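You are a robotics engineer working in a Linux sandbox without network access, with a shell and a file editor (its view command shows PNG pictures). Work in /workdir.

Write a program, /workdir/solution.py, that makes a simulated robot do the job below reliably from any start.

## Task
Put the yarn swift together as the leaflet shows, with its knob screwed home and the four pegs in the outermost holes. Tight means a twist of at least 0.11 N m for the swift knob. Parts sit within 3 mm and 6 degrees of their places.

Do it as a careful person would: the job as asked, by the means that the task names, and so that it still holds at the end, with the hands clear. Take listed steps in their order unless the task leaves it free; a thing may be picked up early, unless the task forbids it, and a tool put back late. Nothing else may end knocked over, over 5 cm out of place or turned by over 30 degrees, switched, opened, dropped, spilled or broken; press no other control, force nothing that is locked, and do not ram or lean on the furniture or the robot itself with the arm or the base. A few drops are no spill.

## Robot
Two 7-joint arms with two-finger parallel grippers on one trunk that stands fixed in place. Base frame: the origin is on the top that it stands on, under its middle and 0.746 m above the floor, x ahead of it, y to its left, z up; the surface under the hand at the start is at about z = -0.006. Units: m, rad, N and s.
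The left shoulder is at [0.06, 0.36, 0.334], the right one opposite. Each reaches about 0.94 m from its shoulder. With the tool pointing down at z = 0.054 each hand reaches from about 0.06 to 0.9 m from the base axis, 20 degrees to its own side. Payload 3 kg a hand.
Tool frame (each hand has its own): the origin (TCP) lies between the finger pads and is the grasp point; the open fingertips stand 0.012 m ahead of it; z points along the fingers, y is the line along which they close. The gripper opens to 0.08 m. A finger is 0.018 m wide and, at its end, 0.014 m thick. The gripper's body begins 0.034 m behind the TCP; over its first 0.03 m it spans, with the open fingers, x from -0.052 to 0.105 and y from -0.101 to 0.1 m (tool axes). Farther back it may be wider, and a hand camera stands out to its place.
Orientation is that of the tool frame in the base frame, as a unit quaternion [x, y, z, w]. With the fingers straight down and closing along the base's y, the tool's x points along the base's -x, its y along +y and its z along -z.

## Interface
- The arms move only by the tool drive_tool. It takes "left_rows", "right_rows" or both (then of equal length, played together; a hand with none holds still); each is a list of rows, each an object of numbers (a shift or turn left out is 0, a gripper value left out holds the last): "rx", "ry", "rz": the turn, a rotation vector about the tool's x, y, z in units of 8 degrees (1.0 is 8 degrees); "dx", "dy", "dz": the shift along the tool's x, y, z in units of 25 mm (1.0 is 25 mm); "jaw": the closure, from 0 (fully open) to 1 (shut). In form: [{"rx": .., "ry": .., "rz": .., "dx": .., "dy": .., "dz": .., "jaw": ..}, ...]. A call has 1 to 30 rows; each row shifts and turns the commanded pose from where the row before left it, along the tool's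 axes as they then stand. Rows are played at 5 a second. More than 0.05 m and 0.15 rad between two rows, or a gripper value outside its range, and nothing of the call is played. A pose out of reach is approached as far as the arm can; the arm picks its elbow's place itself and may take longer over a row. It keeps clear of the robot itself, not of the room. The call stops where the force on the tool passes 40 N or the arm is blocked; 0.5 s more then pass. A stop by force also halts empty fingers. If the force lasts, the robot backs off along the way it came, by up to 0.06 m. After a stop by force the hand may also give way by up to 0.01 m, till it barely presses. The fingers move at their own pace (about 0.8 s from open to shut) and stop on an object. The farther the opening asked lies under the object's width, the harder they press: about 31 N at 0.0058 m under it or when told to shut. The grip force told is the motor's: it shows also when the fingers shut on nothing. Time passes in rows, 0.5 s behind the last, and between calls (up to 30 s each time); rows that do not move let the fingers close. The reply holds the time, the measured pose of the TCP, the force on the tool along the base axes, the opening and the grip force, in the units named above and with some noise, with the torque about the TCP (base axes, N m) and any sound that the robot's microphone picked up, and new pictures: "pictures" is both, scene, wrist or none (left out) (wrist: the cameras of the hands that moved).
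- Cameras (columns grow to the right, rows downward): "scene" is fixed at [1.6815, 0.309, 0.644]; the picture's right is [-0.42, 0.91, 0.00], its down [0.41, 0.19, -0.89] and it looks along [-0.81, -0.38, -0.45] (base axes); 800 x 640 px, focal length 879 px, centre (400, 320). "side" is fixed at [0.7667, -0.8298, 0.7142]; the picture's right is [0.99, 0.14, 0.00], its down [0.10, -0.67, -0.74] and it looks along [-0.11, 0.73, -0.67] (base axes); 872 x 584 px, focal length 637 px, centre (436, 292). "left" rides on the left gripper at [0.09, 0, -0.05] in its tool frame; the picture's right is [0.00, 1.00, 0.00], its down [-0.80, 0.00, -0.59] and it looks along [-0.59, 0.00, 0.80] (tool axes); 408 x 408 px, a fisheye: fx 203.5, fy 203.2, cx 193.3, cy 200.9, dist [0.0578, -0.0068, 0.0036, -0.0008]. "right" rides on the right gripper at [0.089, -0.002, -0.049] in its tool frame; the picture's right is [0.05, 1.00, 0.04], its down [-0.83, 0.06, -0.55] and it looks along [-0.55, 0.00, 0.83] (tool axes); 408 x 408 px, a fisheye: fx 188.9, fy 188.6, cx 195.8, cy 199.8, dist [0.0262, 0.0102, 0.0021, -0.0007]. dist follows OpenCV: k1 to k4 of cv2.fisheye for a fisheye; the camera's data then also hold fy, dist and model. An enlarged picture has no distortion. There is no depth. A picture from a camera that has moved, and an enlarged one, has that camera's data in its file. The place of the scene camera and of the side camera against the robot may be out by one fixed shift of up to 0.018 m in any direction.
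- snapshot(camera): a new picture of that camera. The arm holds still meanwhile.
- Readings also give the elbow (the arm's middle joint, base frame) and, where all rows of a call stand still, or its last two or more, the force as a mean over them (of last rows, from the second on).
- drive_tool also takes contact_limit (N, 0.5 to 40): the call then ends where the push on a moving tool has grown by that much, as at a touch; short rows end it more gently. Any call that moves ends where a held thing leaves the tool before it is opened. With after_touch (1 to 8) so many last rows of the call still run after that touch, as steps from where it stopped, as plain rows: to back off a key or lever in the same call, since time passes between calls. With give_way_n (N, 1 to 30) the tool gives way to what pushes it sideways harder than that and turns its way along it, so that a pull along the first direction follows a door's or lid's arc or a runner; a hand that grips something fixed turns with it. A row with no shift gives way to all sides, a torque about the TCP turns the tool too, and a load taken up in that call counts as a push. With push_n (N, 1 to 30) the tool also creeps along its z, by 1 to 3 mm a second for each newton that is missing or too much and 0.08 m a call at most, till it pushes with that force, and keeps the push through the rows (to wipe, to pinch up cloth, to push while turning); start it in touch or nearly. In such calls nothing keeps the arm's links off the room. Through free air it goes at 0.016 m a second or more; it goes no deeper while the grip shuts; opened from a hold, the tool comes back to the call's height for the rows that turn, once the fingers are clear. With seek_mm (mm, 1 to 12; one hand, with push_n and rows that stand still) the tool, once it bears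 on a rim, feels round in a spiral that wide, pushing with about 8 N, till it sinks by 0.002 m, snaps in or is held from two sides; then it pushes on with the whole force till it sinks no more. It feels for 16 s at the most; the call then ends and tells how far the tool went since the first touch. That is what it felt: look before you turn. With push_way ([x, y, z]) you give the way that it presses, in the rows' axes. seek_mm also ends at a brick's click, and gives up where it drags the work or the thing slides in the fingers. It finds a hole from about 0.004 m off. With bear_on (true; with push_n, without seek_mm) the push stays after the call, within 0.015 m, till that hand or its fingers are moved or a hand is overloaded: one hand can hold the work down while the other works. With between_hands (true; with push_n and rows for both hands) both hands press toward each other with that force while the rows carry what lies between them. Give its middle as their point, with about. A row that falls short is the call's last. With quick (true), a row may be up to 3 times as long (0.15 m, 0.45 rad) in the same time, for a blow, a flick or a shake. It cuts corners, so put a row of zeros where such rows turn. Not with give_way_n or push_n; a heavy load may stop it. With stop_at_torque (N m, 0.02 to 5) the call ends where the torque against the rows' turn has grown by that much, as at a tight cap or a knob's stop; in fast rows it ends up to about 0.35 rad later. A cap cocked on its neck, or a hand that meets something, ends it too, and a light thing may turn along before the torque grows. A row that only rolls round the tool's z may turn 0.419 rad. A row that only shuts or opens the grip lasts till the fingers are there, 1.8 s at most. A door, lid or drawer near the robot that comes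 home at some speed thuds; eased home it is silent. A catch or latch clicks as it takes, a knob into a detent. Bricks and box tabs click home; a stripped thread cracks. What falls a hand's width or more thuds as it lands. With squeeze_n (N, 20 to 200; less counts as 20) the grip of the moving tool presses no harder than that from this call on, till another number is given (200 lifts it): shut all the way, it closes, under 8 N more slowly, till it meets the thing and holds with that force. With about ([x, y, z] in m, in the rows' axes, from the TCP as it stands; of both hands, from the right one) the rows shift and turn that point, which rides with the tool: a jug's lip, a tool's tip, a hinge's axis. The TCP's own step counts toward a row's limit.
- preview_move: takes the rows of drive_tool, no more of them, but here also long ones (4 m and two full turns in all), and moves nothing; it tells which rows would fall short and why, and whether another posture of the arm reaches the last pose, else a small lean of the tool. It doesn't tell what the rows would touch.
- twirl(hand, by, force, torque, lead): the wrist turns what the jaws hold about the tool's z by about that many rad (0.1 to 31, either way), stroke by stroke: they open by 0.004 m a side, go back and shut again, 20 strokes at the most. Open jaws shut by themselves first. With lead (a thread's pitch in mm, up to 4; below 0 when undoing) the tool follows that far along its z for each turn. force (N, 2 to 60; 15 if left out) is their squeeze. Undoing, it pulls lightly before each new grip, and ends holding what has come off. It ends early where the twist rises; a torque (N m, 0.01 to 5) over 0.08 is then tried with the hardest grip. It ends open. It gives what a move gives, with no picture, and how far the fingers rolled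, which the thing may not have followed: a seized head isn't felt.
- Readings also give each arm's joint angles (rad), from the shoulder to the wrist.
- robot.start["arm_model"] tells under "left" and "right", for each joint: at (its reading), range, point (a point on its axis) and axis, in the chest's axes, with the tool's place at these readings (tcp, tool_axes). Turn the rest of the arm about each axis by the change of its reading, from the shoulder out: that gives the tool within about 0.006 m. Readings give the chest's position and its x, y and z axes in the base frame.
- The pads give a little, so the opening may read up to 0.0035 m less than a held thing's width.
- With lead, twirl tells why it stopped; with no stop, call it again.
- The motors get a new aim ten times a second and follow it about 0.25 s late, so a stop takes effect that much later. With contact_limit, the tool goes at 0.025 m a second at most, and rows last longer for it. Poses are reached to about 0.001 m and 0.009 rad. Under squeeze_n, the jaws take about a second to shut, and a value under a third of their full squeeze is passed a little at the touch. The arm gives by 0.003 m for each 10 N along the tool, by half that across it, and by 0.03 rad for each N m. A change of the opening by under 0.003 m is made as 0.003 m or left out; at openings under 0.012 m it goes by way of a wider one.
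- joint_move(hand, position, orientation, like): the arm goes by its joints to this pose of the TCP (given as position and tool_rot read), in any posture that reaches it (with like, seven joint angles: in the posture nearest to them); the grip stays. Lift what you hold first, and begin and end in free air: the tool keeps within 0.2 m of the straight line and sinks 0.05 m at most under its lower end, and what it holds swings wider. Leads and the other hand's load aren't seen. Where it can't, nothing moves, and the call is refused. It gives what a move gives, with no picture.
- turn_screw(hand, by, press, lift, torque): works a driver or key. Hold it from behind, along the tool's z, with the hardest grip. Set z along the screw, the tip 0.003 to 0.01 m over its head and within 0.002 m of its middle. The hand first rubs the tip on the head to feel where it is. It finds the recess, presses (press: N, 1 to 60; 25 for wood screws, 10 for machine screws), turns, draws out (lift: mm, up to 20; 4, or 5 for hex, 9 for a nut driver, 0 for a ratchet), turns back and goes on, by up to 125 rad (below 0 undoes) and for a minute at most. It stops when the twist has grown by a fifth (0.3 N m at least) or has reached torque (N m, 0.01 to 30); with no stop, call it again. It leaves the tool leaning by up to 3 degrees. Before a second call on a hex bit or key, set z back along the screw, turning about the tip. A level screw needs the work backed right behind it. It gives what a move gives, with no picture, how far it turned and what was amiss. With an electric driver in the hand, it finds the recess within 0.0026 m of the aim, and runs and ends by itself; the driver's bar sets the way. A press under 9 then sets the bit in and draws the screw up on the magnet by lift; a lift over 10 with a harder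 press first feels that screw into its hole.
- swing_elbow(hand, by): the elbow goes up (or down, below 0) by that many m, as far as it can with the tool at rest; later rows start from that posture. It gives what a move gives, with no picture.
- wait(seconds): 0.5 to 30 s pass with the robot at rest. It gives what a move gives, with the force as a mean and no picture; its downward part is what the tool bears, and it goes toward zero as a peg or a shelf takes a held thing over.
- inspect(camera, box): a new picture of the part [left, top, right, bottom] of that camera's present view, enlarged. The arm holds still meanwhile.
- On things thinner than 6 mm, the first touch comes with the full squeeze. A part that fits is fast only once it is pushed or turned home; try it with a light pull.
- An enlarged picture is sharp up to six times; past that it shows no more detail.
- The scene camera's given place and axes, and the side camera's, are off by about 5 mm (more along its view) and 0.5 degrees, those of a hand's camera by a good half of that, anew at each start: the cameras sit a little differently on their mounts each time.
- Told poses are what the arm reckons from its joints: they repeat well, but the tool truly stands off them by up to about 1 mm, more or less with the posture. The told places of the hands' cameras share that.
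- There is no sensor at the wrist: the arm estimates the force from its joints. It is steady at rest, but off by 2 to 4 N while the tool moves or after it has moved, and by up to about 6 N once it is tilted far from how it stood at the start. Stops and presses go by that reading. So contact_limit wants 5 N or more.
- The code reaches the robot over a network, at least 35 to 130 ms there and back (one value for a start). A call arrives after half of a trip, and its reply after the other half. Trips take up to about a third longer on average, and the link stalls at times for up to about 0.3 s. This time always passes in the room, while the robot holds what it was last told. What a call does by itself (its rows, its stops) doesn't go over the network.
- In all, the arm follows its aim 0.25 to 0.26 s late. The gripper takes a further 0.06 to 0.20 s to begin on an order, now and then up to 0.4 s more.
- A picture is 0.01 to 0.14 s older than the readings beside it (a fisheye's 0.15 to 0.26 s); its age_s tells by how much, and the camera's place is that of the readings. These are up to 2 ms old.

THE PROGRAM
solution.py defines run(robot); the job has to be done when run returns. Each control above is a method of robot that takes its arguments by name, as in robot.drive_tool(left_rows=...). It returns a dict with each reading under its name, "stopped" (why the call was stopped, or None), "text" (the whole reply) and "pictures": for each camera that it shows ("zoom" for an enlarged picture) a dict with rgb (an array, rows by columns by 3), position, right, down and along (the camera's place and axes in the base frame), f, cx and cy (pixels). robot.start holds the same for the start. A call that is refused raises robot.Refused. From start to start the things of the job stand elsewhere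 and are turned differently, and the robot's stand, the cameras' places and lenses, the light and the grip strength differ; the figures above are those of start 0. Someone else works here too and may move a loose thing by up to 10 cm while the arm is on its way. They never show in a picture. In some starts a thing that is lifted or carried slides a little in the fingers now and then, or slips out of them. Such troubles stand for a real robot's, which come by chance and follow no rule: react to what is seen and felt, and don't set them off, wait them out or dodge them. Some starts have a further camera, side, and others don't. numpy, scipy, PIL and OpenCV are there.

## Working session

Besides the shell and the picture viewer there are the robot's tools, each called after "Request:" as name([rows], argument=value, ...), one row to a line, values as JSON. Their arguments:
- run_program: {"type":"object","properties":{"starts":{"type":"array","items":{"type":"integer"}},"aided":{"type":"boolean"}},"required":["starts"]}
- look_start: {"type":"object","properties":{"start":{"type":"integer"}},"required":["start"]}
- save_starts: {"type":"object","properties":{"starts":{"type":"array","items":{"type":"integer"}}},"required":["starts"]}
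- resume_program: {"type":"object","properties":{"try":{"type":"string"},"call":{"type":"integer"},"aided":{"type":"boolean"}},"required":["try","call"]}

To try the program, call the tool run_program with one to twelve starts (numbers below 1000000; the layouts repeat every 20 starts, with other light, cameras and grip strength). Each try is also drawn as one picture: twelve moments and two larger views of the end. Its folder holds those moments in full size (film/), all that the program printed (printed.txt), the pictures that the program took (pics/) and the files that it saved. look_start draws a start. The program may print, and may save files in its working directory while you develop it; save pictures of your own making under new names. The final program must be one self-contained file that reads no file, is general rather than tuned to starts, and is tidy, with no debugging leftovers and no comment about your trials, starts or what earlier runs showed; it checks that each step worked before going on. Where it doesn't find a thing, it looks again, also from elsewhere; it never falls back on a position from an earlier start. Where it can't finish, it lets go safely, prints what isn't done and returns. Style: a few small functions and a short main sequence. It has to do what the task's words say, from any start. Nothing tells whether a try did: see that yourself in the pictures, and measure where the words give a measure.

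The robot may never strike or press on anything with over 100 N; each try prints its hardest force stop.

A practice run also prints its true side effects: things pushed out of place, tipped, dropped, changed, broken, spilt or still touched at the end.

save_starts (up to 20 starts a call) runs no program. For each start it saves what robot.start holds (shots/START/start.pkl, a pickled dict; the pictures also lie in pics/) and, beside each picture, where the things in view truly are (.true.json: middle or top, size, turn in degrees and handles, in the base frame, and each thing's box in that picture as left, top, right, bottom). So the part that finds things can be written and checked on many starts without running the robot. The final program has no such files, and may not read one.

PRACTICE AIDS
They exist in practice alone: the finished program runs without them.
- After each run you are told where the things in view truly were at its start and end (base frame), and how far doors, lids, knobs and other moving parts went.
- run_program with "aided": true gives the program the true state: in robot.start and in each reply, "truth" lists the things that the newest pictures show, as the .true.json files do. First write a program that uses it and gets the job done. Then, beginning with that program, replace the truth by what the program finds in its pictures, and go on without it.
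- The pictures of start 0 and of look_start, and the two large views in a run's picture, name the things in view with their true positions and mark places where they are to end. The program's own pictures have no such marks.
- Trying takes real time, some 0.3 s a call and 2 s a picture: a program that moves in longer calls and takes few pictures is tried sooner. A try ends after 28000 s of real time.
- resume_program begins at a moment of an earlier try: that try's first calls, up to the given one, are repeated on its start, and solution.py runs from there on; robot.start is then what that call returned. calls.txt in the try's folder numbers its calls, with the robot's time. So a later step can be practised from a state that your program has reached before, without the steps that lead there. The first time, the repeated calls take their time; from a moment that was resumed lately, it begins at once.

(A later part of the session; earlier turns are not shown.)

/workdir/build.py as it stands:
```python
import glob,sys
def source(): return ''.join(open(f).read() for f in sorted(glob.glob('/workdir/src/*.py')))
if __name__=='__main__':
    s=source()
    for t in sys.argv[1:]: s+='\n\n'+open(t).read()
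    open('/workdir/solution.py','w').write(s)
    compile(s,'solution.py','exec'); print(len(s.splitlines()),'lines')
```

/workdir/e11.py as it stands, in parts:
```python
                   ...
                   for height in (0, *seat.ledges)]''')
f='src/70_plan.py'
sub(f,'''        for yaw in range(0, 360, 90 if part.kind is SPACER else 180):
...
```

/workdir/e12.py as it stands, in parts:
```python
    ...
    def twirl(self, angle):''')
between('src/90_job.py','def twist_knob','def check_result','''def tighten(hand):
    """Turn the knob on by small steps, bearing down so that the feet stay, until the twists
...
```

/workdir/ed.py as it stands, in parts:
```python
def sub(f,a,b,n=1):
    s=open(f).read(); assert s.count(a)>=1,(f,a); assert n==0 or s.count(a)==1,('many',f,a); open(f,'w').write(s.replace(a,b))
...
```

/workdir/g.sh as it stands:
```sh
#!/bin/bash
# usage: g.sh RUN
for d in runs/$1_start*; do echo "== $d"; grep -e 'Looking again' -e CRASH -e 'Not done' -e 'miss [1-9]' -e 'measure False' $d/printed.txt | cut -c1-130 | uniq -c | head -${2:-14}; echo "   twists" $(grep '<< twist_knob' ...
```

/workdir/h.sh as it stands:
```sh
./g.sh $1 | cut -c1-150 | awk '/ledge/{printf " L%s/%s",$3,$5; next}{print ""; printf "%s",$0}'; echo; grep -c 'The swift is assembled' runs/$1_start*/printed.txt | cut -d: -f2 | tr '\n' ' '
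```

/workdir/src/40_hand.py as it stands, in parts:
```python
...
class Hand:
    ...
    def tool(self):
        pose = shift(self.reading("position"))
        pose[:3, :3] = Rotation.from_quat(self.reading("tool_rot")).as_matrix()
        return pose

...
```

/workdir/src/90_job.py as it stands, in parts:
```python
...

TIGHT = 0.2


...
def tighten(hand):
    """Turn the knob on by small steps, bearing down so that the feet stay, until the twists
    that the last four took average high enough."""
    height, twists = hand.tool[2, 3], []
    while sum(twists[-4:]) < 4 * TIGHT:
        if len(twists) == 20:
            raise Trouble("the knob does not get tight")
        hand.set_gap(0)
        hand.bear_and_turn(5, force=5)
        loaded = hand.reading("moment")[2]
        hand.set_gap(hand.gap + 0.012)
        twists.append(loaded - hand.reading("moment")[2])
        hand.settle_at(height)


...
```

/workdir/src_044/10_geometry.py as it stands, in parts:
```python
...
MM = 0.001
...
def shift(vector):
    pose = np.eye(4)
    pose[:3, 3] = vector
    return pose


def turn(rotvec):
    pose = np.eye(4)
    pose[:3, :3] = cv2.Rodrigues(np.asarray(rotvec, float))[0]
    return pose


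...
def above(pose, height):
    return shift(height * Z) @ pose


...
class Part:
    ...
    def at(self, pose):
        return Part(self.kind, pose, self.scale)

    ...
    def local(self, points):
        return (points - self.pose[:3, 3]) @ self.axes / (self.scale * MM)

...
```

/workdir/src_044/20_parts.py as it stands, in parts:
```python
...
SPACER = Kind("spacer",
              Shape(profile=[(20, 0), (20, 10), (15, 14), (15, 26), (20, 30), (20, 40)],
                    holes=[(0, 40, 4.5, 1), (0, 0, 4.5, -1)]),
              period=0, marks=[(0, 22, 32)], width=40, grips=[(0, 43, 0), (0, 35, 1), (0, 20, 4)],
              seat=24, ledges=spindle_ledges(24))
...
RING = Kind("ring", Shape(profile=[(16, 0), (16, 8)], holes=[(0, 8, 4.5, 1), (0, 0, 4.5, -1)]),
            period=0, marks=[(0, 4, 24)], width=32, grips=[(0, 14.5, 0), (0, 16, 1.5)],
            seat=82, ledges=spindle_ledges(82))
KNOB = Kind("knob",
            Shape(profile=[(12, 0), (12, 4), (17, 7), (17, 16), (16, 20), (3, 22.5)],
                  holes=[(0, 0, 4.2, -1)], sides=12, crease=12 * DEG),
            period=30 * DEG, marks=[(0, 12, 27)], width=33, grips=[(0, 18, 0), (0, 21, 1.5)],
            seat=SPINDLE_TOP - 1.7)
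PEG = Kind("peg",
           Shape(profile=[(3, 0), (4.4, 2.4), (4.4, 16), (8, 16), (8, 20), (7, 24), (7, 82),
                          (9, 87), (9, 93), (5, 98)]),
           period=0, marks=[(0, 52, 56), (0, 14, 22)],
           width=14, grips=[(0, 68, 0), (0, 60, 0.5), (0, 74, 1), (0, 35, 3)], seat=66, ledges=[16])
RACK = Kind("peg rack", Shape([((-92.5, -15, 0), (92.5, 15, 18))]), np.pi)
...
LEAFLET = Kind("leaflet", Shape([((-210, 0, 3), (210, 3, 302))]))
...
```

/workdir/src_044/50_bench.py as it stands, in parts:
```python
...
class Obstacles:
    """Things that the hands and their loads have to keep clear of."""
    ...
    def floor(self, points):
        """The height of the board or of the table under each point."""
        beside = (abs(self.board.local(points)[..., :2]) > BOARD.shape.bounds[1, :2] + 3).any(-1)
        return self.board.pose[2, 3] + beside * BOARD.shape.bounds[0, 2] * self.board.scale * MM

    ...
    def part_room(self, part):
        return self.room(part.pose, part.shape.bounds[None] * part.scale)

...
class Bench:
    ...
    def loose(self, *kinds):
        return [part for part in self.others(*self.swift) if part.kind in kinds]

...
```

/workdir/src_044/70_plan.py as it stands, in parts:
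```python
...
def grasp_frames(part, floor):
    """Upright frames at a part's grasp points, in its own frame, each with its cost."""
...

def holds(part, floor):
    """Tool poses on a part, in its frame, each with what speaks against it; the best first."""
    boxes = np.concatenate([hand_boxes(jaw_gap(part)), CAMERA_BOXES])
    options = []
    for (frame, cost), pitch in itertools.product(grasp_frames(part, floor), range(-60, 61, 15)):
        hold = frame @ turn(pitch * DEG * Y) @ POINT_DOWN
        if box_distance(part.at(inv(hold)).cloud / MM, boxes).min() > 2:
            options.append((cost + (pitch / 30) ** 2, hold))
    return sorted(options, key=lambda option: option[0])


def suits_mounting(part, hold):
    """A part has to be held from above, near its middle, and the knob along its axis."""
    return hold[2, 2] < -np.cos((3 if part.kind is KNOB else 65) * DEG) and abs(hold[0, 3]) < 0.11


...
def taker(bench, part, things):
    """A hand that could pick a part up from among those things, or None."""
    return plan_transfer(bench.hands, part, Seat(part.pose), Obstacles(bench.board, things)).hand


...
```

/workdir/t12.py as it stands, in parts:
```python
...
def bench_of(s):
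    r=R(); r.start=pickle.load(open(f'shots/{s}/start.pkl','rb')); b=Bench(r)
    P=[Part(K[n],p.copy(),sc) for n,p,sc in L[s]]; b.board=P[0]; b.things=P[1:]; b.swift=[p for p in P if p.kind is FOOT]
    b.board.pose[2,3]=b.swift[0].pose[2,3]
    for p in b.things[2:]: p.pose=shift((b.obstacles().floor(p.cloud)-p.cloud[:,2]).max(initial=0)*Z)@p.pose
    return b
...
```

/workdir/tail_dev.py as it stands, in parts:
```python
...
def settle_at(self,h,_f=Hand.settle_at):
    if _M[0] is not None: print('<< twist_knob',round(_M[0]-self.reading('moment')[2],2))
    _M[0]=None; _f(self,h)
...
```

```bash
cd /workdir && cat > t34.py <<'E'
from t12 import *
import inspect
step=float(sys.argv[1])
src=open('src/70_plan.py').read(); i=src.index('def holds'); j=src.index('def suits')
exec(src[i:j].replace('range(-60, 61, 15)',f'np.arange(-60,61,{step})'),lib.__dict__)
bad=tot=0; t=time.time()
for s in sorted(L)[:20]:
    b=bench_of(s); rg=np.random.default_rng(s); line=[]
    for kind in (KNOB,RING,SPACER):
        p=b.loose(kind)[0]; home=p.pose; fixed=b.swift+b.loose(LEAFLET,RACK,PEG); ob=Obstacles(b.board,fixed)
        for k in range(16):
            a=k*np.pi/8; q=home[:3,3]+rg.uniform(0.05,0.1)*np.array([np.cos(a),np.sin(a),0]); q[2]=ob.floor(q)
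            p.pose=shift(q)@turn(rg.uniform(0,6)*Z); loc=b.board.local(q)
            if ob.part_room(p.at(above(p.pose,0.003)))<0.01 or loc[1]<-170: continue
            tot+=1
            if not taker(b,p,fixed): bad+=1; line.append(f'{kind.name[:2]}{loc[:2].round().astype(int)}{"" if taker(b,p,b.loose(LEAFLET,RACK)) else "R"}')
        p.pose=home
    if line: print(s,*line,flush=True)
print(step,bad,'of',tot,round(time.time()-t),'s')
E
(python t34.py 15 > o15.txt & python t34.py 7.5 > o75.txt; wait); python t34.py 5 > o5.txt; cat o15.txt o75.txt o5.txt
```

```text
Still running in the background as job /tmp/bash_jobs.1000/d375bbc955b4 (pid 14190).
```

```bash
cd /workdir; cat /tmp/bash_jobs.1000/d375bbc955b4/rc 2>/dev/null; cat /tmp/bash_jobs.1000/d375bbc955b4/stderr | tail -3; for f in o15.txt o75.txt o5.txt; do echo "# $f"; cat $f | cut -c1-330; done; pgrep -af t34
```

```text
0
# o15.txt
0 kn[ 226 -162]R
1 kn[ 106 -101]R kn[123 -74] kn[ 58 -75] kn[  76 -102]R
5 kn[286 -91]R kn[296 -57]R kn[ 219 -113]R kn[ 253 -103]R
6 kn[287  -9] kn[251  55]
10 kn[282  33] kn[286  67]
15.0 13 of 715 231 s
# o75.txt
0 kn[ 226 -162]R
1 kn[ 106 -101]R kn[123 -74] kn[  76 -102]R
5 kn[286 -91]R kn[296 -57]R kn[ 219 -113]R kn[ 253 -103]R
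6 kn[251  55]
10 kn[282  33] kn[286  67]
7.5 11 of 715 418 s
# o5.txt
0 kn[ 226 -162]R
1 kn[ 106 -101]R kn[123 -74] kn[  76 -102]R
5 kn[286 -91]R kn[296 -57]R kn[ 219 -113]R kn[ 253 -103]R
6 kn[251  55]
10 kn[286  67]
5.0 10 of 715 601 s
```

```bash
cd /workdir && python - <<'E'
from ed import *
sub('src/70_plan.py','''    options = []
    for (frame, cost), pitch in itertools.product(grasp_frames(part, floor), range(-60, 61, 15)):
''','''    options, pitches = [], np.arange(-60, 61, 7.5)
    for (frame, cost), pitch in itertools.product(grasp_frames(part, floor), pitches):
''')
sub('src/90_job.py','TIGHT = 0.2\n','TIGHT = 0.18\n')
sub('src/90_job.py','''    """Turn the knob on by small steps, bearing down so that the feet stay, until the twists
    that the last four took average high enough."""
    height, twists = hand.tool[2, 3], []
''','''    """With the middle of the pads, turn the knob on by small steps until the twists of the last
    four average high enough; bearing down keeps the feet from turning along."""
    height, twists = hand.tool[2, 3] - 4 * MM, []
    hand.settle_at(height)
''')
E
python t32.py | grep -v '^ '; python build.py tail_log.py tail_dev.py
```

```text
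knob pos [861.5 101.5  -2.7] tilt [0. 0.] yaw 68.7 sc 0.9989 left [ 0.417 -0.219 -0.003] 0.8
knob pos [861.5 101.7  -2.7] tilt [0. 0.] yaw 68.1 sc 0.9989 left [ 0.417 -0.219 -0.003] 1.0
2074 lines
```

Request:
run_program(starts=[600,602,606,608,610,612,615,616,625,637,621,624])

```text
start 600: the program ran to its end; ended at 1068 s after 618 calls; force stops 0; side effects: none; picture: runs/051_start600/film.png
truly, at the start (base frame, m): cross foot middle [0.447, -0.185, 0.013], turned -129.0 degrees; turned spacer middle [0.733, -0.275, 0.021], turned -34.0 degrees; swift arm middle [0.564, -0.368, 0.01], turned -124.0 degrees; swift arm middle [0.863, -0.031, 0.01], turned -132.0 degrees; nylon ring middle [0.545, -0.32, 0.005], turned 88.0 degrees; skein peg middle [0.692, 0.08, 0.051], turned -75.0 degrees; skein peg middle [0.721, 0.113, 0.051], turned -178.0 degrees; skein peg middle [0.734, 0.168, 0.049], turned 22.0 degrees; skein peg middle [0.777, 0.18, 0.051], turned 50.0 degrees; swift knob middle [0.846, -0.138, 0.013], turned 166.0 degrees; yarn swift leaflet middle [0.38, 0.079, 0.126], turned 58.0 degrees; spindle foot middle [0.627, -0.119, 0.051], turned 50.0 degrees; green project board middle [0.653, -0.141, 0.006], turned 50.0 degrees
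truly, at the end (base frame, m): cross foot middle [0.626, -0.121, 0.013], turned -40.0 degrees; turned spacer middle [0.626, -0.121, 0.044], turned 141.0 degrees; swift arm middle [0.626, -0.121, 0.072], turned -131.0 degrees; swift arm middle [0.626, -0.121, 0.072], turned -41.0 degrees; nylon ring middle [0.626, -0.121, 0.085], turned 87.0 degrees; skein peg middle [0.735, -0.218, 0.113], turned -75.0 degrees; skein peg middle [0.517, -0.024, 0.113], turned 152.0 degrees; skein peg middle [0.723, -0.012, 0.113], turned 8.0 degrees; skein peg middle [0.53, -0.23, 0.113], turned 108.0 degrees; swift knob middle [0.626, -0.121, 0.101], turned 53.0 degrees; teal t-shirt middle [0.47, 0.511, 0.021], its own corners (two of the hem, then the upper outer ends) [[0.506, 0.457, -0.005], [0.541, 0.542, -0.005], [0.535, 0.582, -0.005], [0.451, 0.42, -0.005]], the middle of its top edge [0.408, 0.592, -0.005], 20% lying open

start 602: the program ran to its end; ended at 1019 s after 620 calls; force stops 0; side effects: none; picture: runs/051_start602/film.png
truly, at the start (base frame, m): cross foot middle [0.375, -0.224, 0.018], turned -155.0 degrees; turned spacer middle [0.704, -0.281, 0.027], turned 148.0 degrees; swift arm middle [0.542, -0.37, 0.017], turned 42.0 degrees; swift arm middle [0.86, -0.04, 0.017], turned 55.0 degrees; nylon ring middle [0.42, -0.385, 0.012], turned 129.0 degrees; skein peg middle [0.66, 0.085, 0.056], turned -150.0 degrees; skein peg middle [0.705, 0.101, 0.058], turned -151.0 degrees; skein peg middle [0.732, 0.136, 0.058], turned 30.0 degrees; skein peg middle [0.759, 0.171, 0.058], turned 7.0 degrees; swift knob middle [0.745, -0.03, 0.019], turned -53.0 degrees; spindle foot middle [0.623, -0.137, 0.057], turned 53.0 degrees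; green project board middle [0.65, -0.157, 0.013], turned 53.0 degrees; yarn swift leaflet middle [0.285, -0.009, 0.133], turned 56.0 degrees
truly, at the end (base frame, m): cross foot middle [0.625, -0.137, 0.02], turned -42.0 degrees; turned spacer middle [0.625, -0.137, 0.051], turned -52.0 degrees; swift arm middle [0.625, -0.137, 0.079], turned 46.0 degrees; swift arm middle [0.625, -0.138, 0.079], turned 136.0 degrees; nylon ring middle [0.624, -0.137, 0.092], turned 109.0 degrees; skein peg middle [0.731, -0.238, 0.121], turned -128.0 degrees; skein peg middle [0.519, -0.037, 0.121], turned -71.0 degrees; skein peg middle [0.727, -0.03, 0.121], turned 25.0 degrees; skein peg middle [0.524, -0.243, 0.121], turned 28.0 degrees; swift knob middle [0.625, -0.137, 0.108], turned -148.0 degrees; teal t-shirt middle [0.434, 0.484, 0.028], its own corners (two of the hem, then the upper outer ends) [[0.473, 0.432, 0.002], [0.503, 0.519, 0.002], [0.495, 0.558, 0.001], [0.42, 0.392, 0.001]], the middle of its top edge [0.367, 0.561, 0.002], 20% lying open
truly, parts that move: pink mailer right front ear turns from 90 (shut) to 0 (open) degrees: -0 at the start, -0 to -0 on the way, -0 at the end; pink mailer front wall turns from 90 (shut) to 0 (open) degrees: -0 at the start, -0 to -0 on the way, -0 at the end

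start 606: the program ran to its end; ended at 992 s after 594 calls; force stops 0; side effects: none; picture: runs/051_start606/film.png
truly, at the start (base frame, m): cross foot middle [0.428, -0.229, 0.011], turned -146.0 degrees; turned spacer middle [0.448, -0.483, 0.019], turned -96.0 degrees; swift arm middle [0.685, -0.37, 0.008], turned -127.0 degrees; swift arm middle [0.868, -0.079, 0.008], turned -123.0 degrees; nylon ring middle [0.423, -0.427, 0.003], turned 166.0 degrees; skein peg middle [0.698, 0.036, 0.049], turned -38.0 degrees; skein peg middle [0.726, 0.069, 0.049], turned 70.0 degrees; skein peg middle [0.754, 0.103, 0.049], turned -129.0 degrees; skein peg middle [0.782, 0.136, 0.049], turned 28.0 degrees; swift knob middle [0.773, -0.048, 0.01], turned -50.0 degrees; yarn swift leaflet middle [0.307, -0.01, 0.124], turned 61.0 degrees; spindle foot middle [0.632, -0.163, 0.049], turned 50.0 degrees; green project board middle [0.658, -0.185, 0.004], turned 50.0 degrees
truly, at the end (base frame, m): cross foot middle [0.632, -0.165, 0.011], turned -43.0 degrees; turned spacer middle [0.632, -0.165, 0.042], turned -79.0 degrees; swift arm middle [0.632, -0.165, 0.07], turned -134.0 degrees; swift arm middle [0.632, -0.165, 0.07], turned -44.0 degrees; nylon ring middle [0.632, -0.165, 0.083], turned -168.0 degrees; skein peg middle [0.53, -0.27, 0.112], turned 48.0 degrees; skein peg middle [0.736, -0.267, 0.111], turned 66.0 degrees; skein peg middle [0.527, -0.064, 0.111], turned 77.0 degrees; skein peg middle [0.734, -0.061, 0.111], turned 22.0 degrees; swift knob middle [0.632, -0.165, 0.099], turned -48.0 degrees; teal t-shirt middle [0.475, 0.466, 0.019], its own corners (two of the hem, then the upper outer ends) [[0.511, 0.412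, -0.007], [0.545, 0.497, -0.007], [0.539, 0.538, -0.007], [0.455, 0.375, -0.007]], the middle of its top edge [0.412, 0.547, -0.007], 20% lying open

start 608: the program ran to its end; ended at 1020 s after 640 calls; force stops 0; side effects: none; picture: runs/051_start608/film.png
truly, at the start (base frame, m): cross foot middle [0.332, -0.103, 0.012], turned 23.0 degrees; turned spacer middle [0.307, -0.31, 0.02], turned -101.0 degrees; swift arm middle [0.644, -0.207, 0.009], turned -127.0 degrees; swift arm middle [0.776, 0.043, 0.009], turned -136.0 degrees; nylon ring middle [0.508, -0.275, 0.004], turned 47.0 degrees; skein peg middle [0.604, 0.155, 0.051], turned -77.0 degrees; skein peg middle [0.616, 0.209, 0.049], turned 148.0 degrees; skein peg middle [0.662, 0.223, 0.051], turned -139.0 degrees; skein peg middle [0.666, 0.265, 0.049], turned 152.0 degrees; swift knob middle [0.726, 0.082, 0.012], turned 147.0 degrees; spindle foot middle [0.537, -0.046, 0.05], turned 50.0 degrees; yarn swift leaflet middle [0.301, 0.182, 0.125], turned 44.0 degrees; green project board middle [0.563, -0.068, 0.005], turned 50.0 degrees
truly, at the end (base frame, m): cross foot middle [0.538, -0.046, 0.012], turned -41.0 degrees; turned spacer middle [0.539, -0.047, 0.044], turned 18.0 degrees; swift arm middle [0.539, -0.046, 0.072], turned -132.0 degrees; swift arm middle [0.538, -0.047, 0.072], turned -42.0 degrees; nylon ring middle [0.538, -0.047, 0.085], turned -150.0 degrees; skein peg middle [0.44, -0.156, 0.114], turned -75.0 degrees; skein peg middle [0.638, 0.064, 0.114], turned 134.0 degrees; skein peg middle [0.429, 0.052, 0.114], turned -154.0 degrees; skein peg middle [0.648, -0.145, 0.114], turned -179.0 degrees; swift knob middle [0.539,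 -0.046, 0.102], turned -16.0 degrees; teal t-shirt middle [0.383, 0.584, 0.02], its own corners (two of the hem, then the upper outer ends) [[0.419, 0.53, -0.006], [0.454, 0.615, -0.006], [0.448, 0.655, -0.007], [0.363, 0.493, -0.007]], the middle of its top edge [0.321, 0.665, -0.006], 20% lying open

start 610: the program ran to its end; ended at 1129 s after 644 calls; force stops 0; side effects: none; picture: runs/051_start610/film.png
truly, at the start (base frame, m): cross foot middle [0.357, -0.241, 0.011], turned -158.0 degrees; turned spacer middle [0.502, -0.378, 0.02], turned 91.0 degrees; swift arm middle [0.659, -0.325, 0.01], turned 46.0 degrees; swift arm middle [0.839, -0.064, 0.01], turned -135.0 degrees; nylon ring middle [0.429, -0.454, 0.005], turned 31.0 degrees; skein peg middle [0.694, 0.05, 0.05], turned 47.0 degrees; skein peg middle [0.723, 0.082, 0.05], turned 48.0 degrees; skein peg middle [0.751, 0.114, 0.05], turned 61.0 degrees; skein peg middle [0.78, 0.146, 0.05], turned 55.0 degrees; swift knob middle [0.748, 0.002, 0.012], turned -117.0 degrees; yarn swift leaflet middle [0.339, 0.033, 0.126], turned 47.0 degrees; spindle foot middle [0.624, -0.142, 0.049], turned 48.0 degrees; green project board middle [0.649, -0.164, 0.006], turned 48.0 degrees
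truly, at the end (base frame, m): cross foot middle [0.625, -0.142, 0.013], turned -42.0 degrees; turned spacer middle [0.625, -0.142, 0.043], turned -65.0 degrees; swift arm middle [0.625, -0.142, 0.07], turned 48.0 degrees; swift arm middle [0.625, -0.142, 0.07], turned 138.0 degrees; nylon ring middle [0.625, -0.142, 0.083], turned 23.0 degrees; skein peg middle [0.73, -0.238, 0.111], turned 46.0 degrees; skein peg middle [0.721, -0.036, 0.111], turned 45.0 degrees; skein peg middle [0.519, -0.046, 0.111], turned 59.0 degrees; skein peg middle [0.53, -0.248, 0.111], turned 84.0 degrees; swift knob middle [0.625, -0.142, 0.099], turned -12.0 degrees; teal t-shirt middle [0.486, 0.493, 0.021], its own corners (two of the hem, then the upper outer ends) [[0.52, 0.438, -0.005], [0.557, 0.522, -0.005], [0.553, 0.562, -0.005], [0.464, 0.403, -0.005]], the middle of its top edge [0.425, 0.575, -0.005], 20% lying open

start 612: the program ran to its end; ended at 1162 s after 688 calls; force stops 0; side effects: none; picture: runs/051_start612/film.png
truly, at the start (base frame, m): cross foot middle [0.412, -0.13, 0.014], turned -176.0 degrees; turned spacer middle [0.407, -0.374, 0.023], turned 135.0 degrees; swift arm middle [0.562, -0.369, 0.013], turned -129.0 degrees; swift arm middle [0.858, -0.03, 0.013], turned -124.0 degrees; nylon ring middle [0.622, -0.407, 0.005], turned 77.0 degrees; skein peg middle [0.68, 0.071, 0.053], turned -142.0 degrees; skein peg middle [0.708, 0.103, 0.053], turned 49.0 degrees; skein peg middle [0.736, 0.135, 0.053], turned -114.0 degrees; skein peg middle [0.742, 0.176, 0.051], turned -174.0 degrees; swift knob middle [0.755, -0.037, 0.015], turned 55.0 degrees; spindle foot middle [0.612, -0.122, 0.052], turned 49.0 degrees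; green project board middle [0.637, -0.144, 0.009], turned 49.0 degrees; yarn swift leaflet middle [0.285, 0.03, 0.129], turned 49.0 degrees
truly, at the end (base frame, m): cross foot middle [0.61, -0.123, 0.016], turned -39.0 degrees; turned spacer middle [0.611, -0.122, 0.046], turned -103.0 degrees; swift arm middle [0.611, -0.122, 0.074], turned -129.0 degrees; swift arm middle [0.611, -0.123, 0.074], turned 139.0 degrees; nylon ring middle [0.611, -0.123, 0.086], turned -178.0 degrees; skein peg middle [0.719, -0.216, 0.114], turned -125.0 degrees; skein peg middle [0.701, -0.012, 0.114], turned 49.0 degrees; skein peg middle [0.503, -0.03, 0.114], turned -114.0 degrees; skein peg middle [0.521, -0.232, 0.114], turned -171.0 degrees; swift knob middle [0.611, -0.122, 0.102], turned -89.0 degrees; teal t-shirt middle [0.466, 0.511, 0.025], its own corners (two of the hem, then the upper outer ends) [[0.501, 0.456, -0.002], [0.537, 0.541, -0.002], [0.532, 0.581, -0.002], [0.445, 0.42, -0.002]], the middle of its top edge [0.405, 0.593, -0.001], 20% lying open
truly, parts that move: pink mailer front wall turns from 90 (shut) to 0 (open) degrees: -0 at the start, -0 to -0 on the way, -0 at the end; pink mailer left front ear turns from 90 (shut) to 0 (open) degrees: -0 at the start, -0 to -0 on the way, -0 at the end

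start 615: the program ran to its end; ended at 1090 s after 611 calls; force stops 0; side effects: none; picture: runs/051_start615/film.png
truly, at the start (base frame, m): cross foot middle [0.467, -0.126, 0.018], turned -138.0 degrees; turned spacer middle [0.693, -0.286, 0.026], turned -14.0 degrees; swift arm middle [0.619, -0.289, 0.015], turned -126.0 degrees; swift arm middle [0.827, 0.033, 0.015], turned 49.0 degrees; nylon ring middle [0.469, -0.28, 0.01], turned 1.0 degrees; skein peg middle [0.662, 0.143, 0.056], turned 140.0 degrees; skein peg middle [0.685, 0.18, 0.056], turned 107.0 degrees; skein peg middle [0.681, 0.224, 0.054], turned -108.0 degrees; skein peg middle [0.707, 0.26, 0.054], turned 131.0 degrees; swift knob middle [0.806, -0.086, 0.017], turned 12.0 degrees; yarn swift leaflet middle [0.303, 0.052, 0.131], turned 61.0 degrees; spindle foot middle [0.626, -0.063, 0.055], turned 58.0 degrees; green project board middle [0.655, -0.081, 0.011], turned 58.0 degrees
truly, at the end (base frame, m): cross foot middle [0.625, -0.064, 0.018], turned 148.0 degrees; turned spacer middle [0.624, -0.064, 0.049], turned -176.0 degrees; swift arm middle [0.624, -0.065, 0.077], turned -123.0 degrees; swift arm middle [0.624, -0.064, 0.077], turned 147.0 degrees; nylon ring middle [0.624, -0.064, 0.09], turned -89.0 degrees; skein peg middle [0.746, -0.143, 0.118], turned 139.0 degrees; skein peg middle [0.502, 0.015, 0.118], turned 93.0 degrees; skein peg middle [0.703, 0.058, 0.118], turned -108.0 degrees; skein peg middle [0.545, -0.187, 0.118], turned 168.0 degrees; swift knob middle [0.625, -0.064, 0.106], turned -123.0 degrees; teal t-shirt middle [0.38, 0.538, 0.026], its own corners (two of the hem, then the upper outer ends) [[0.424, 0.489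, 0.0], [0.445, 0.579, 0.0], [0.434, 0.617, 0.0], [0.374, 0.445, 0.0]], the middle of its top edge [0.306, 0.608, 0.0], 20% lying open

start 616: the program ran to its end; ended at 1040 s after 580 calls; force stops 0; side effects: none; picture: runs/051_start616/film.png
truly, at the start (base frame, m): cross foot middle [0.458, -0.211, 0.013], turned 97.0 degrees; turned spacer middle [0.42, -0.449, 0.021], turned -137.0 degrees; swift arm middle [0.66, -0.298, 0.01], turned -148.0 degrees; swift arm middle [0.845, -0.06, 0.01], turned 49.0 degrees; nylon ring middle [0.428, -0.366, 0.006], turned -58.0 degrees; skein peg middle [0.68, 0.06, 0.05], turned 140.0 degrees; skein peg middle [0.684, 0.104, 0.048], turned -96.0 degrees; skein peg middle [0.731, 0.129, 0.05], turned 50.0 degrees; skein peg middle [0.756, 0.164, 0.05], turned 54.0 degrees; swift knob middle [0.816, -0.16, 0.013], turned 131.0 degrees; spindle foot middle [0.629, -0.138, 0.05], turned 54.0 degrees; yarn swift leaflet middle [0.306, 0.004, 0.127], turned 56.0 degrees; green project board middle [0.656, -0.158, 0.007], turned 54.0 degrees
truly, at the end (base frame, m): cross foot middle [0.627, -0.138, 0.013], turned 140.0 degrees; turned spacer middle [0.627, -0.138, 0.044], turned 128.0 degrees; swift arm middle [0.627, -0.138, 0.071], turned -132.0 degrees; swift arm middle [0.627, -0.138, 0.071], turned 139.0 degrees; nylon ring middle [0.627, -0.138, 0.084], turned -32.0 degrees; skein peg middle [0.734, -0.232, 0.112], turned 105.0 degrees; skein peg middle [0.722, -0.031, 0.112], turned -98.0 degrees; skein peg middle [0.519, -0.044, 0.112], turned 58.0 degrees; skein peg middle [0.532, -0.245, 0.112], turned 94.0 degrees; swift knob middle [0.627, -0.138, 0.1], turned 99.0 degrees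; teal t-shirt middle [0.428, 0.48, 0.022], its own corners (two of the hem, then the upper outer ends) [[0.469, 0.428, -0.004], [0.497, 0.515, -0.004], [0.488, 0.555, -0.005], [0.416, 0.387, -0.005]], the middle of its top edge [0.361, 0.555, -0.004], 20% lying open

start 625: the program ran to its end; ended at 1115 s after 634 calls; force stops 0; side effects: none; picture: runs/051_start625/film.png
truly, at the start (base frame, m): cross foot middle [0.508, -0.013, 0.01], turned -171.0 degrees; turned spacer middle [0.584, -0.399, 0.019], turned -175.0 degrees; swift arm middle [0.572, -0.318, 0.008], turned -129.0 degrees; swift arm middle [0.838, 0.015, 0.008], turned -129.0 degrees; nylon ring middle [0.431, -0.362, 0.003], turned 114.0 degrees; skein peg middle [0.689, 0.128, 0.05], turned 7.0 degrees; skein peg middle [0.699, 0.182, 0.048], turned 3.0 degrees; skein peg middle [0.744, 0.198, 0.05], turned -152.0 degrees; skein peg middle [0.75, 0.244, 0.048], turned 26.0 degrees; swift knob middle [0.812, 0.067, 0.01], turned 118.0 degrees; spindle foot middle [0.628, -0.078, 0.049], turned 52.0 degrees; green project board middle [0.656, -0.1, 0.004], turned 52.0 degrees
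truly, at the end (base frame, m): cross foot middle [0.629, -0.079, 0.011], turned 142.0 degrees; turned spacer middle [0.629, -0.079, 0.043], turned -177.0 degrees; swift arm middle [0.629, -0.079, 0.072], turned -130.0 degrees; swift arm middle [0.629, -0.079, 0.071], turned -39.0 degrees; nylon ring middle [0.629, -0.079, 0.084], turned 177.0 degrees; skein peg middle [0.745, -0.173, 0.114], turned 22.0 degrees; skein peg middle [0.725, 0.036, 0.114], turned 2.0 degrees; skein peg middle [0.513, 0.015, 0.114], turned -153.0 degrees; skein peg middle [0.534, -0.194, 0.114], turned 25.0 degrees; swift knob middle [0.629, -0.079, 0.101], turned -39.0 degrees; teal t-shirt middle [0.451, 0.546, 0.019], its own corners (two of the hem, then the upper outer ends) [[0.489, 0.493, -0.007], [0.521, 0.579, -0.007], [0.514, 0.619, -0.008], [0.435, 0.454, -0.008]], the middle of its top edge [0.386, 0.624, -0.007], 20% lying open

start 637: the program ran to its end; ended at 1228 s after 652 calls; force stops 0; side effects: none; picture: runs/051_start637/film.png
truly, at the start (base frame, m): cross foot middle [0.306, -0.243, 0.015], turned -130.0 degrees; turned spacer middle [0.727, -0.305, 0.018], turned 16.0 degrees; swift arm middle [0.495, -0.368, 0.016], turned 91.0 degrees; swift arm middle [0.839, -0.041, 0.016], turned -137.0 degrees; nylon ring middle [0.405, -0.296, 0.011], turned -124.0 degrees; skein peg middle [0.689, 0.067, 0.055], turned 7.0 degrees; skein peg middle [0.718, 0.097, 0.055], turned 133.0 degrees; skein peg middle [0.747, 0.127, 0.055], turned -132.0 degrees; skein peg middle [0.776, 0.158, 0.055], turned -125.0 degrees; swift knob middle [0.778, -0.232, 0.015], turned 0.0 degrees; spindle foot middle [0.613, -0.119, 0.054], turned 46.0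 degrees; yarn swift leaflet middle [0.341, 0.089, 0.132], turned 40.0 degrees; green project board middle [0.637, -0.142, 0.012], turned 46.0 degrees
truly, at the end (base frame, m): cross foot middle [0.613, -0.119, 0.018], turned 133.0 degrees; turned spacer middle [0.613, -0.119, 0.048], turned 12.0 degrees; swift arm middle [0.613, -0.119, 0.075], turned -138.0 degrees; swift arm middle [0.613, -0.119, 0.075], turned 132.0 degrees; nylon ring middle [0.613, -0.119, 0.087], turned -157.0 degrees; skein peg middle [0.706, -0.223, 0.115], turned 17.0 degrees; skein peg middle [0.718, -0.026, 0.115], turned 129.0 degrees; skein peg middle [0.52, -0.015, 0.115], turned -135.0 degrees; skein peg middle [0.509, -0.212, 0.115], turned -84.0 degrees; swift knob middle [0.613, -0.119, 0.103], turned 138.0 degrees; teal t-shirt middle [0.497, 0.521, 0.028], its own corners (two of the hem, then the upper outer ends) [[0.53, 0.464, 0.001], [0.57, 0.547, 0.001], [0.567, 0.587, 0.001], [0.472, 0.431, 0.001]], the middle of its top edge [0.44, 0.605, 0.002], 20% lying open

start 621: the program ran to its end; ended at 1317 s after 817 calls; force stops 0; side effects: none; picture: runs/051_start621/film.png
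truly, at the start (base frame, m): cross foot middle [0.526, -0.37, 0.004], turned 77.0 degrees; turned spacer middle [0.754, -0.308, 0.02], turned -99.0 degrees; swift arm middle [0.823, -0.385, 0.009], turned -103.0 degrees; swift arm middle [0.907, 0.101, 0.009], turned -91.0 degrees; nylon ring middle [0.706, -0.356, 0.004], turned 56.0 degrees; skein peg middle [0.671, 0.111, 0.049], turned 88.0 degrees; skein peg middle [0.705, 0.156, 0.051], turned -54.0 degrees; skein peg middle [0.714, 0.199, 0.051], turned 78.0 degrees; skein peg middle [0.7, 0.247, 0.049], turned -28.0 degrees; swift knob middle [0.808, -0.024, 0.012], turned 155.0 degrees; yarn swift leaflet middle [0.392, -0.115, 0.125], turned 88.0 degrees; teal t-shirt middle [0.297, 0.384, 0.02], its own corners (two of the hem, then the upper outer ends) [[0.355, 0.353, -0.006], [0.344, 0.444, -0.006], [0.32, 0.477, -0.006], [0.323, 0.294, -0.006]], the middle of its top edge [0.204, 0.425, -0.006], 20% lying open; spindle foot middle [0.733, -0.097, 0.05], turned 78.0 degrees
truly, at the end (base frame, m): cross foot middle [0.736, -0.101, 0.012], turned -12.0 degrees; turned spacer middle [0.736, -0.101, 0.044], turned -54.0 degrees; swift arm middle [0.735, -0.101, 0.072], turned -100.0 degrees; swift arm middle [0.735, -0.101, 0.072], turned -10.0 degrees; nylon ring middle [0.735, -0.101, 0.085], turned 69.0 degrees; skein peg middle [0.71, -0.246, 0.114], turned 91.0 degrees; skein peg middle [0.88, -0.127, 0.114], turned -115.0 degrees; skein peg middle [0.762, 0.045, 0.114], turned 65.0 degrees; skein peg middle [0.59, -0.075, 0.114], turned -24.0 degrees; swift knob middle [0.736, -0.101, 0.102], turned 50.0 degrees; teal t-shirt middle [0.297, 0.384, 0.02], its own corners (two of the hem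, then the upper outer ends) [[0.355, 0.353, -0.006], [0.344, 0.444, -0.006], [0.32, 0.477, -0.006], [0.323, 0.294, -0.006]], the middle of its top edge [0.204, 0.425, -0.006], 20% lying open

start 624: the program ran to its end; ended at 1036 s after 610 calls; force stops 0; side effects: none; picture: runs/051_start624/film.png
truly, at the start (base frame, m): cross foot middle [0.489, -0.16, 0.011], turned -105.0 degrees; turned spacer middle [0.737, -0.284, 0.015], turned -97.0 degrees; swift arm middle [0.479, -0.361, 0.008], turned -164.0 degrees; swift arm middle [0.843, 0.042, 0.008], turned -109.0 degrees; nylon ring middle [0.704, -0.35, -0.004], turned 124.0 degrees; skein peg middle [0.661, 0.14, 0.049], turned 146.0 degrees; skein peg middle [0.662, 0.188, 0.047], turned -46.0 degrees; skein peg middle [0.705, 0.214, 0.049], turned -74.0 degrees; skein peg middle [0.727, 0.251, 0.049], turned 60.0 degrees; swift knob middle [0.699, 0.104, 0.011], turned 173.0 degrees; spindle foot middle [0.63, -0.064, 0.048], turned 60.0 degrees; yarn swift leaflet middle [0.311, 0.077, 0.125], turned 76.0 degrees; green project board middle [0.659, -0.081, 0.004], turned 60.0 degrees
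truly, at the end (base frame, m): cross foot middle [0.629, -0.067, 0.011], turned -33.0 degrees; turned spacer middle [0.629, -0.067, 0.042], turned -84.0 degrees; swift arm middle [0.629, -0.068, 0.07], turned -124.0 degrees; swift arm middle [0.629, -0.068, 0.07], turned -34.0 degrees; nylon ring middle [0.629, -0.068, 0.082], turned -139.0 degrees; skein peg middle [0.748, -0.149, 0.11], turned 141.0 degrees; skein peg middle [0.709, 0.052, 0.11], turned -51.0 degrees; skein peg middle [0.511, 0.012, 0.11], turned -76.0 degrees; skein peg middle [0.549, -0.187, 0.11], turned 87.0 degrees; swift knob middle [0.629, -0.067, 0.098], turned -144.0 degrees; teal t-shirt middle [0.37, 0.531, 0.02], its own corners (two of the hem, then the upper outer ends) [[0.415, 0.483, -0.006], [0.434, 0.573, -0.006], [0.422, 0.612, -0.007], [0.366, 0.438, -0.007]], the middle of its top edge [0.294, 0.6, -0.006], 20% lying open
```

```bash
cd /workdir && ./h.sh 051; echo; grep -h '<< leave_knob' runs/051_start*/printed.txt | cut -c1-60; grep -h '^CPU' runs/051_start*/printed.txt | cut -c1-8 | tr '\n' ' '
```

```text
== runs/051_start600 L75/1 L12/1
   twists -0.04 0.14 0.22 0.2 0.21
== runs/051_start602 L16/1 L7/1
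   twists 0.06 0.2 0.06 0.17 0.12 0.26 0.17
== runs/051_start606
   twists -0.04 0.11 0.1 0.21 0.05 0.17 0.35
== runs/051_start608
      1   #29 measure False 0.26 upper arm [780.4  45.1  -4.4] tilt [-1.5  2.3] yaw -136.0 d [ 4.28  2.2  -3.32] r [-2.22 -1.58  0.07]
      1 Looking again, as the upper arm is not where it was. L16/1
   twists -0.11 0.12 0.12 0.17 0.15 0.19 0.51
== runs/051_start610 L9/1
   twists 0.1 0.13 0.1 0.17 0.11 0.18 0.47
== runs/051_start612
      1 Looking again, as a move was stopped: stopped (right hand): the held thing left the tool; the commanded pose is now the measured o
   twists -0.03 0.14 0.15 0.2 0.4
== runs/051_start615
   twists -0.03 0.12 0.15 0.11 0.17 0.26 0.18
== runs/051_start616
   twists 0.1 0.07 0.1 0.07 0.18 0.2 0.39
== runs/051_start621
      2 Looking again, as the upper arm had to be drawn nearer. L25/1
      1   #40 measure False 0.00 lower arm [733.3 -95.3  63.3] tilt [-0.  -0.2] yaw -101.6 d [0. 0. 0.] r [ 0. -0.  0.] L9/1 L9/2 L9/3 L9/4 L9/5
      1 Looking again, as the upper arm keeps catching. L9/1 L7/1 L7/2
   twists 0.14 0.07 0.09 0.18 0.05 0.14 0.14 0.14 0.43
== runs/051_start624
   twists 0.06 0.05 0.11 0.15 0.21 0.23 0.18
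== runs/051_start625
   twists 0.02 0.12 0.15 0.15 0.18 0.19 0.35
== runs/051_start637
   twists 0.13 0.01 0.12 0.17 0.17 0.19 0.43
1 1 1 1 1 1 1 1 1 1 1 1 
<< leave_knob 0.76 d [ 0.35 -0.34 -0.19] r [-0.05  0.04 11.1
<< leave_knob 0.83 d [-1.06 -0.01 -0.39] r [-0.03 -0.03  9.1
<< leave_knob 0.87 d [0.07 0.92 0.22] r [-0.01  0.03  6.26] 
<< leave_knob 0.81 d [ 0.53 -0.64 -0.25] r [0.04 0.06 5.58] 
<< leave_knob 0.85 d [ 0.53 -0.91  0.07] r [-0.02 -0.    8.5
<< leave_knob 0.88 d [ 0.15  0.1  -0.17] r [  0.01   0.15 -1
<< leave_knob 0.90 d [0.08 0.22 0.32] r [-0.08  0.07  7.52] 
<< leave_knob 0.78 d [ 0.23 -0.12 -0.27] r [-0.03  0.06  9.2
<< leave_knob 0.86 d [ 0.51  0.64 -0.25] r [ 0.02 -0.01 12.1
<< leave_knob 0.93 d [-0.49 -1.92 -0.14] r [0.05 0.05 7.62] 
<< leave_knob 0.90 d [0.29 0.01 0.01] r [ 0.01  0.18 13.93] 
<< leave_knob 0.89 d [ 0.58  0.34 -0.15] r [ 0.03 -0.03  4.5
CPU 119. CPU 117. CPU 113. CPU 141. CPU 118. CPU 136. CPU 114. CPU 113. CPU 131. CPU 110. CPU 122. CPU 133. 
```

```bash
cd /workdir && python build.py && rm -rf src_051 && cp -r src src_051 && cp solution.py solution_051.py && awk 'length>100' solution.py | wc -l && grep -n -e "print(" -e "open(" -e pickle -e truth solution.py; python -m pyflakes solution.py 2>&1 | head -5; python - <<'E'
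import ast,re
s=open('/workdir/solution.py').read(); t=ast.parse(s)
print('unused:',[n.name for n in ast.walk(t) if isinstance(n,ast.FunctionDef) and not n.name.startswith('__') and len(re.findall(r'\b'+n.name+r'\b',s))<2])
E
sed -n '/^def tighten/,/^def check_result/p' solution.py
```

```text
1980 lines
0
1971:            print("The swift is assembled, with its knob tight and four pegs in the outer holes.")
1974:            print(f"Looking again, as {trouble}.")
1979:        print("Not done:", ", ".join(undone or ["the last check"]))
python3.13: No module named pyflakes
unused: []
def tighten(hand):
    """With the middle of the pads, turn the knob on by small steps until the twists of the last
    four average high enough; bearing down keeps the feet from turning along."""
    height, twists = hand.tool[2, 3] - 4 * MM, []
    hand.settle_at(height)
    while sum(twists[-4:]) < 4 * TIGHT:
        if len(twists) == 20:
            raise Trouble("the knob does not get tight")
        hand.set_gap(0)
        hand.bear_and_turn(5, force=5)
        loaded = hand.reading("moment")[2]
        hand.set_gap(hand.gap + 0.012)
        twists.append(loaded - hand.reading("moment")[2])
        hand.settle_at(height)


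def leave_knob(hand, knob):
    """Raise the open fingers off the knob; if it clings to a pad, set it down and pry it loose."""
    height, rise = hand.tool[2, 3], 0.012
    for force in (15, 15, 20, 25, 30):
        hand.settle_at(height + rise)
        hand.rest()
        under = knob.at(shift((hand.tool[:3, 3] - knob.centre) * [1, 1, 0]) @ knob.pose)
        views = hand.look_at(under, rise)
        found = best_fit(fit(under.at(shift(aside * hand.tool[:3, 1] + up * Z) @ under.pose), views,
                             shifts=SLIDE, turns=TWIRLED)
                         for aside in (-6 * MM, 0, 6 * MM) for up in (0, rise))
        if found.part.centre[2] < knob.centre[2] + rise / 2:
            return
        hand.drive(above(hand.aim, -rise), 0.01, contact_limit=15)
        hand.bear_and_turn(8, force)
    hand.settle_at(height)
    raise Trouble("the knob clings to a finger")


def screw_home(bench):
    """Run the knob down its thread, tighten it and take the hand off it."""
    arm, knob = bench.mounted(UPPER_ARM, KNOB)
    plan = approach(bench, knob, seat_of(bench, KNOB))
    if plan is NO_PLAN:
        raise Trouble("the knob cannot be reached")
    reach_for(knob, plan)
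    try:
        run_down(bench, plan.hand)
        tighten(plan.hand)
    finally:
        leave_knob(plan.hand, knob)
    bench.tight = True
    let_go(plan.hand, STANDOFF)
    if not measure_swift(bench, plan.hand, arm, turns=TWIRLED):
        raise Trouble("the swift has turned with its knob")


def check_result(bench):
```

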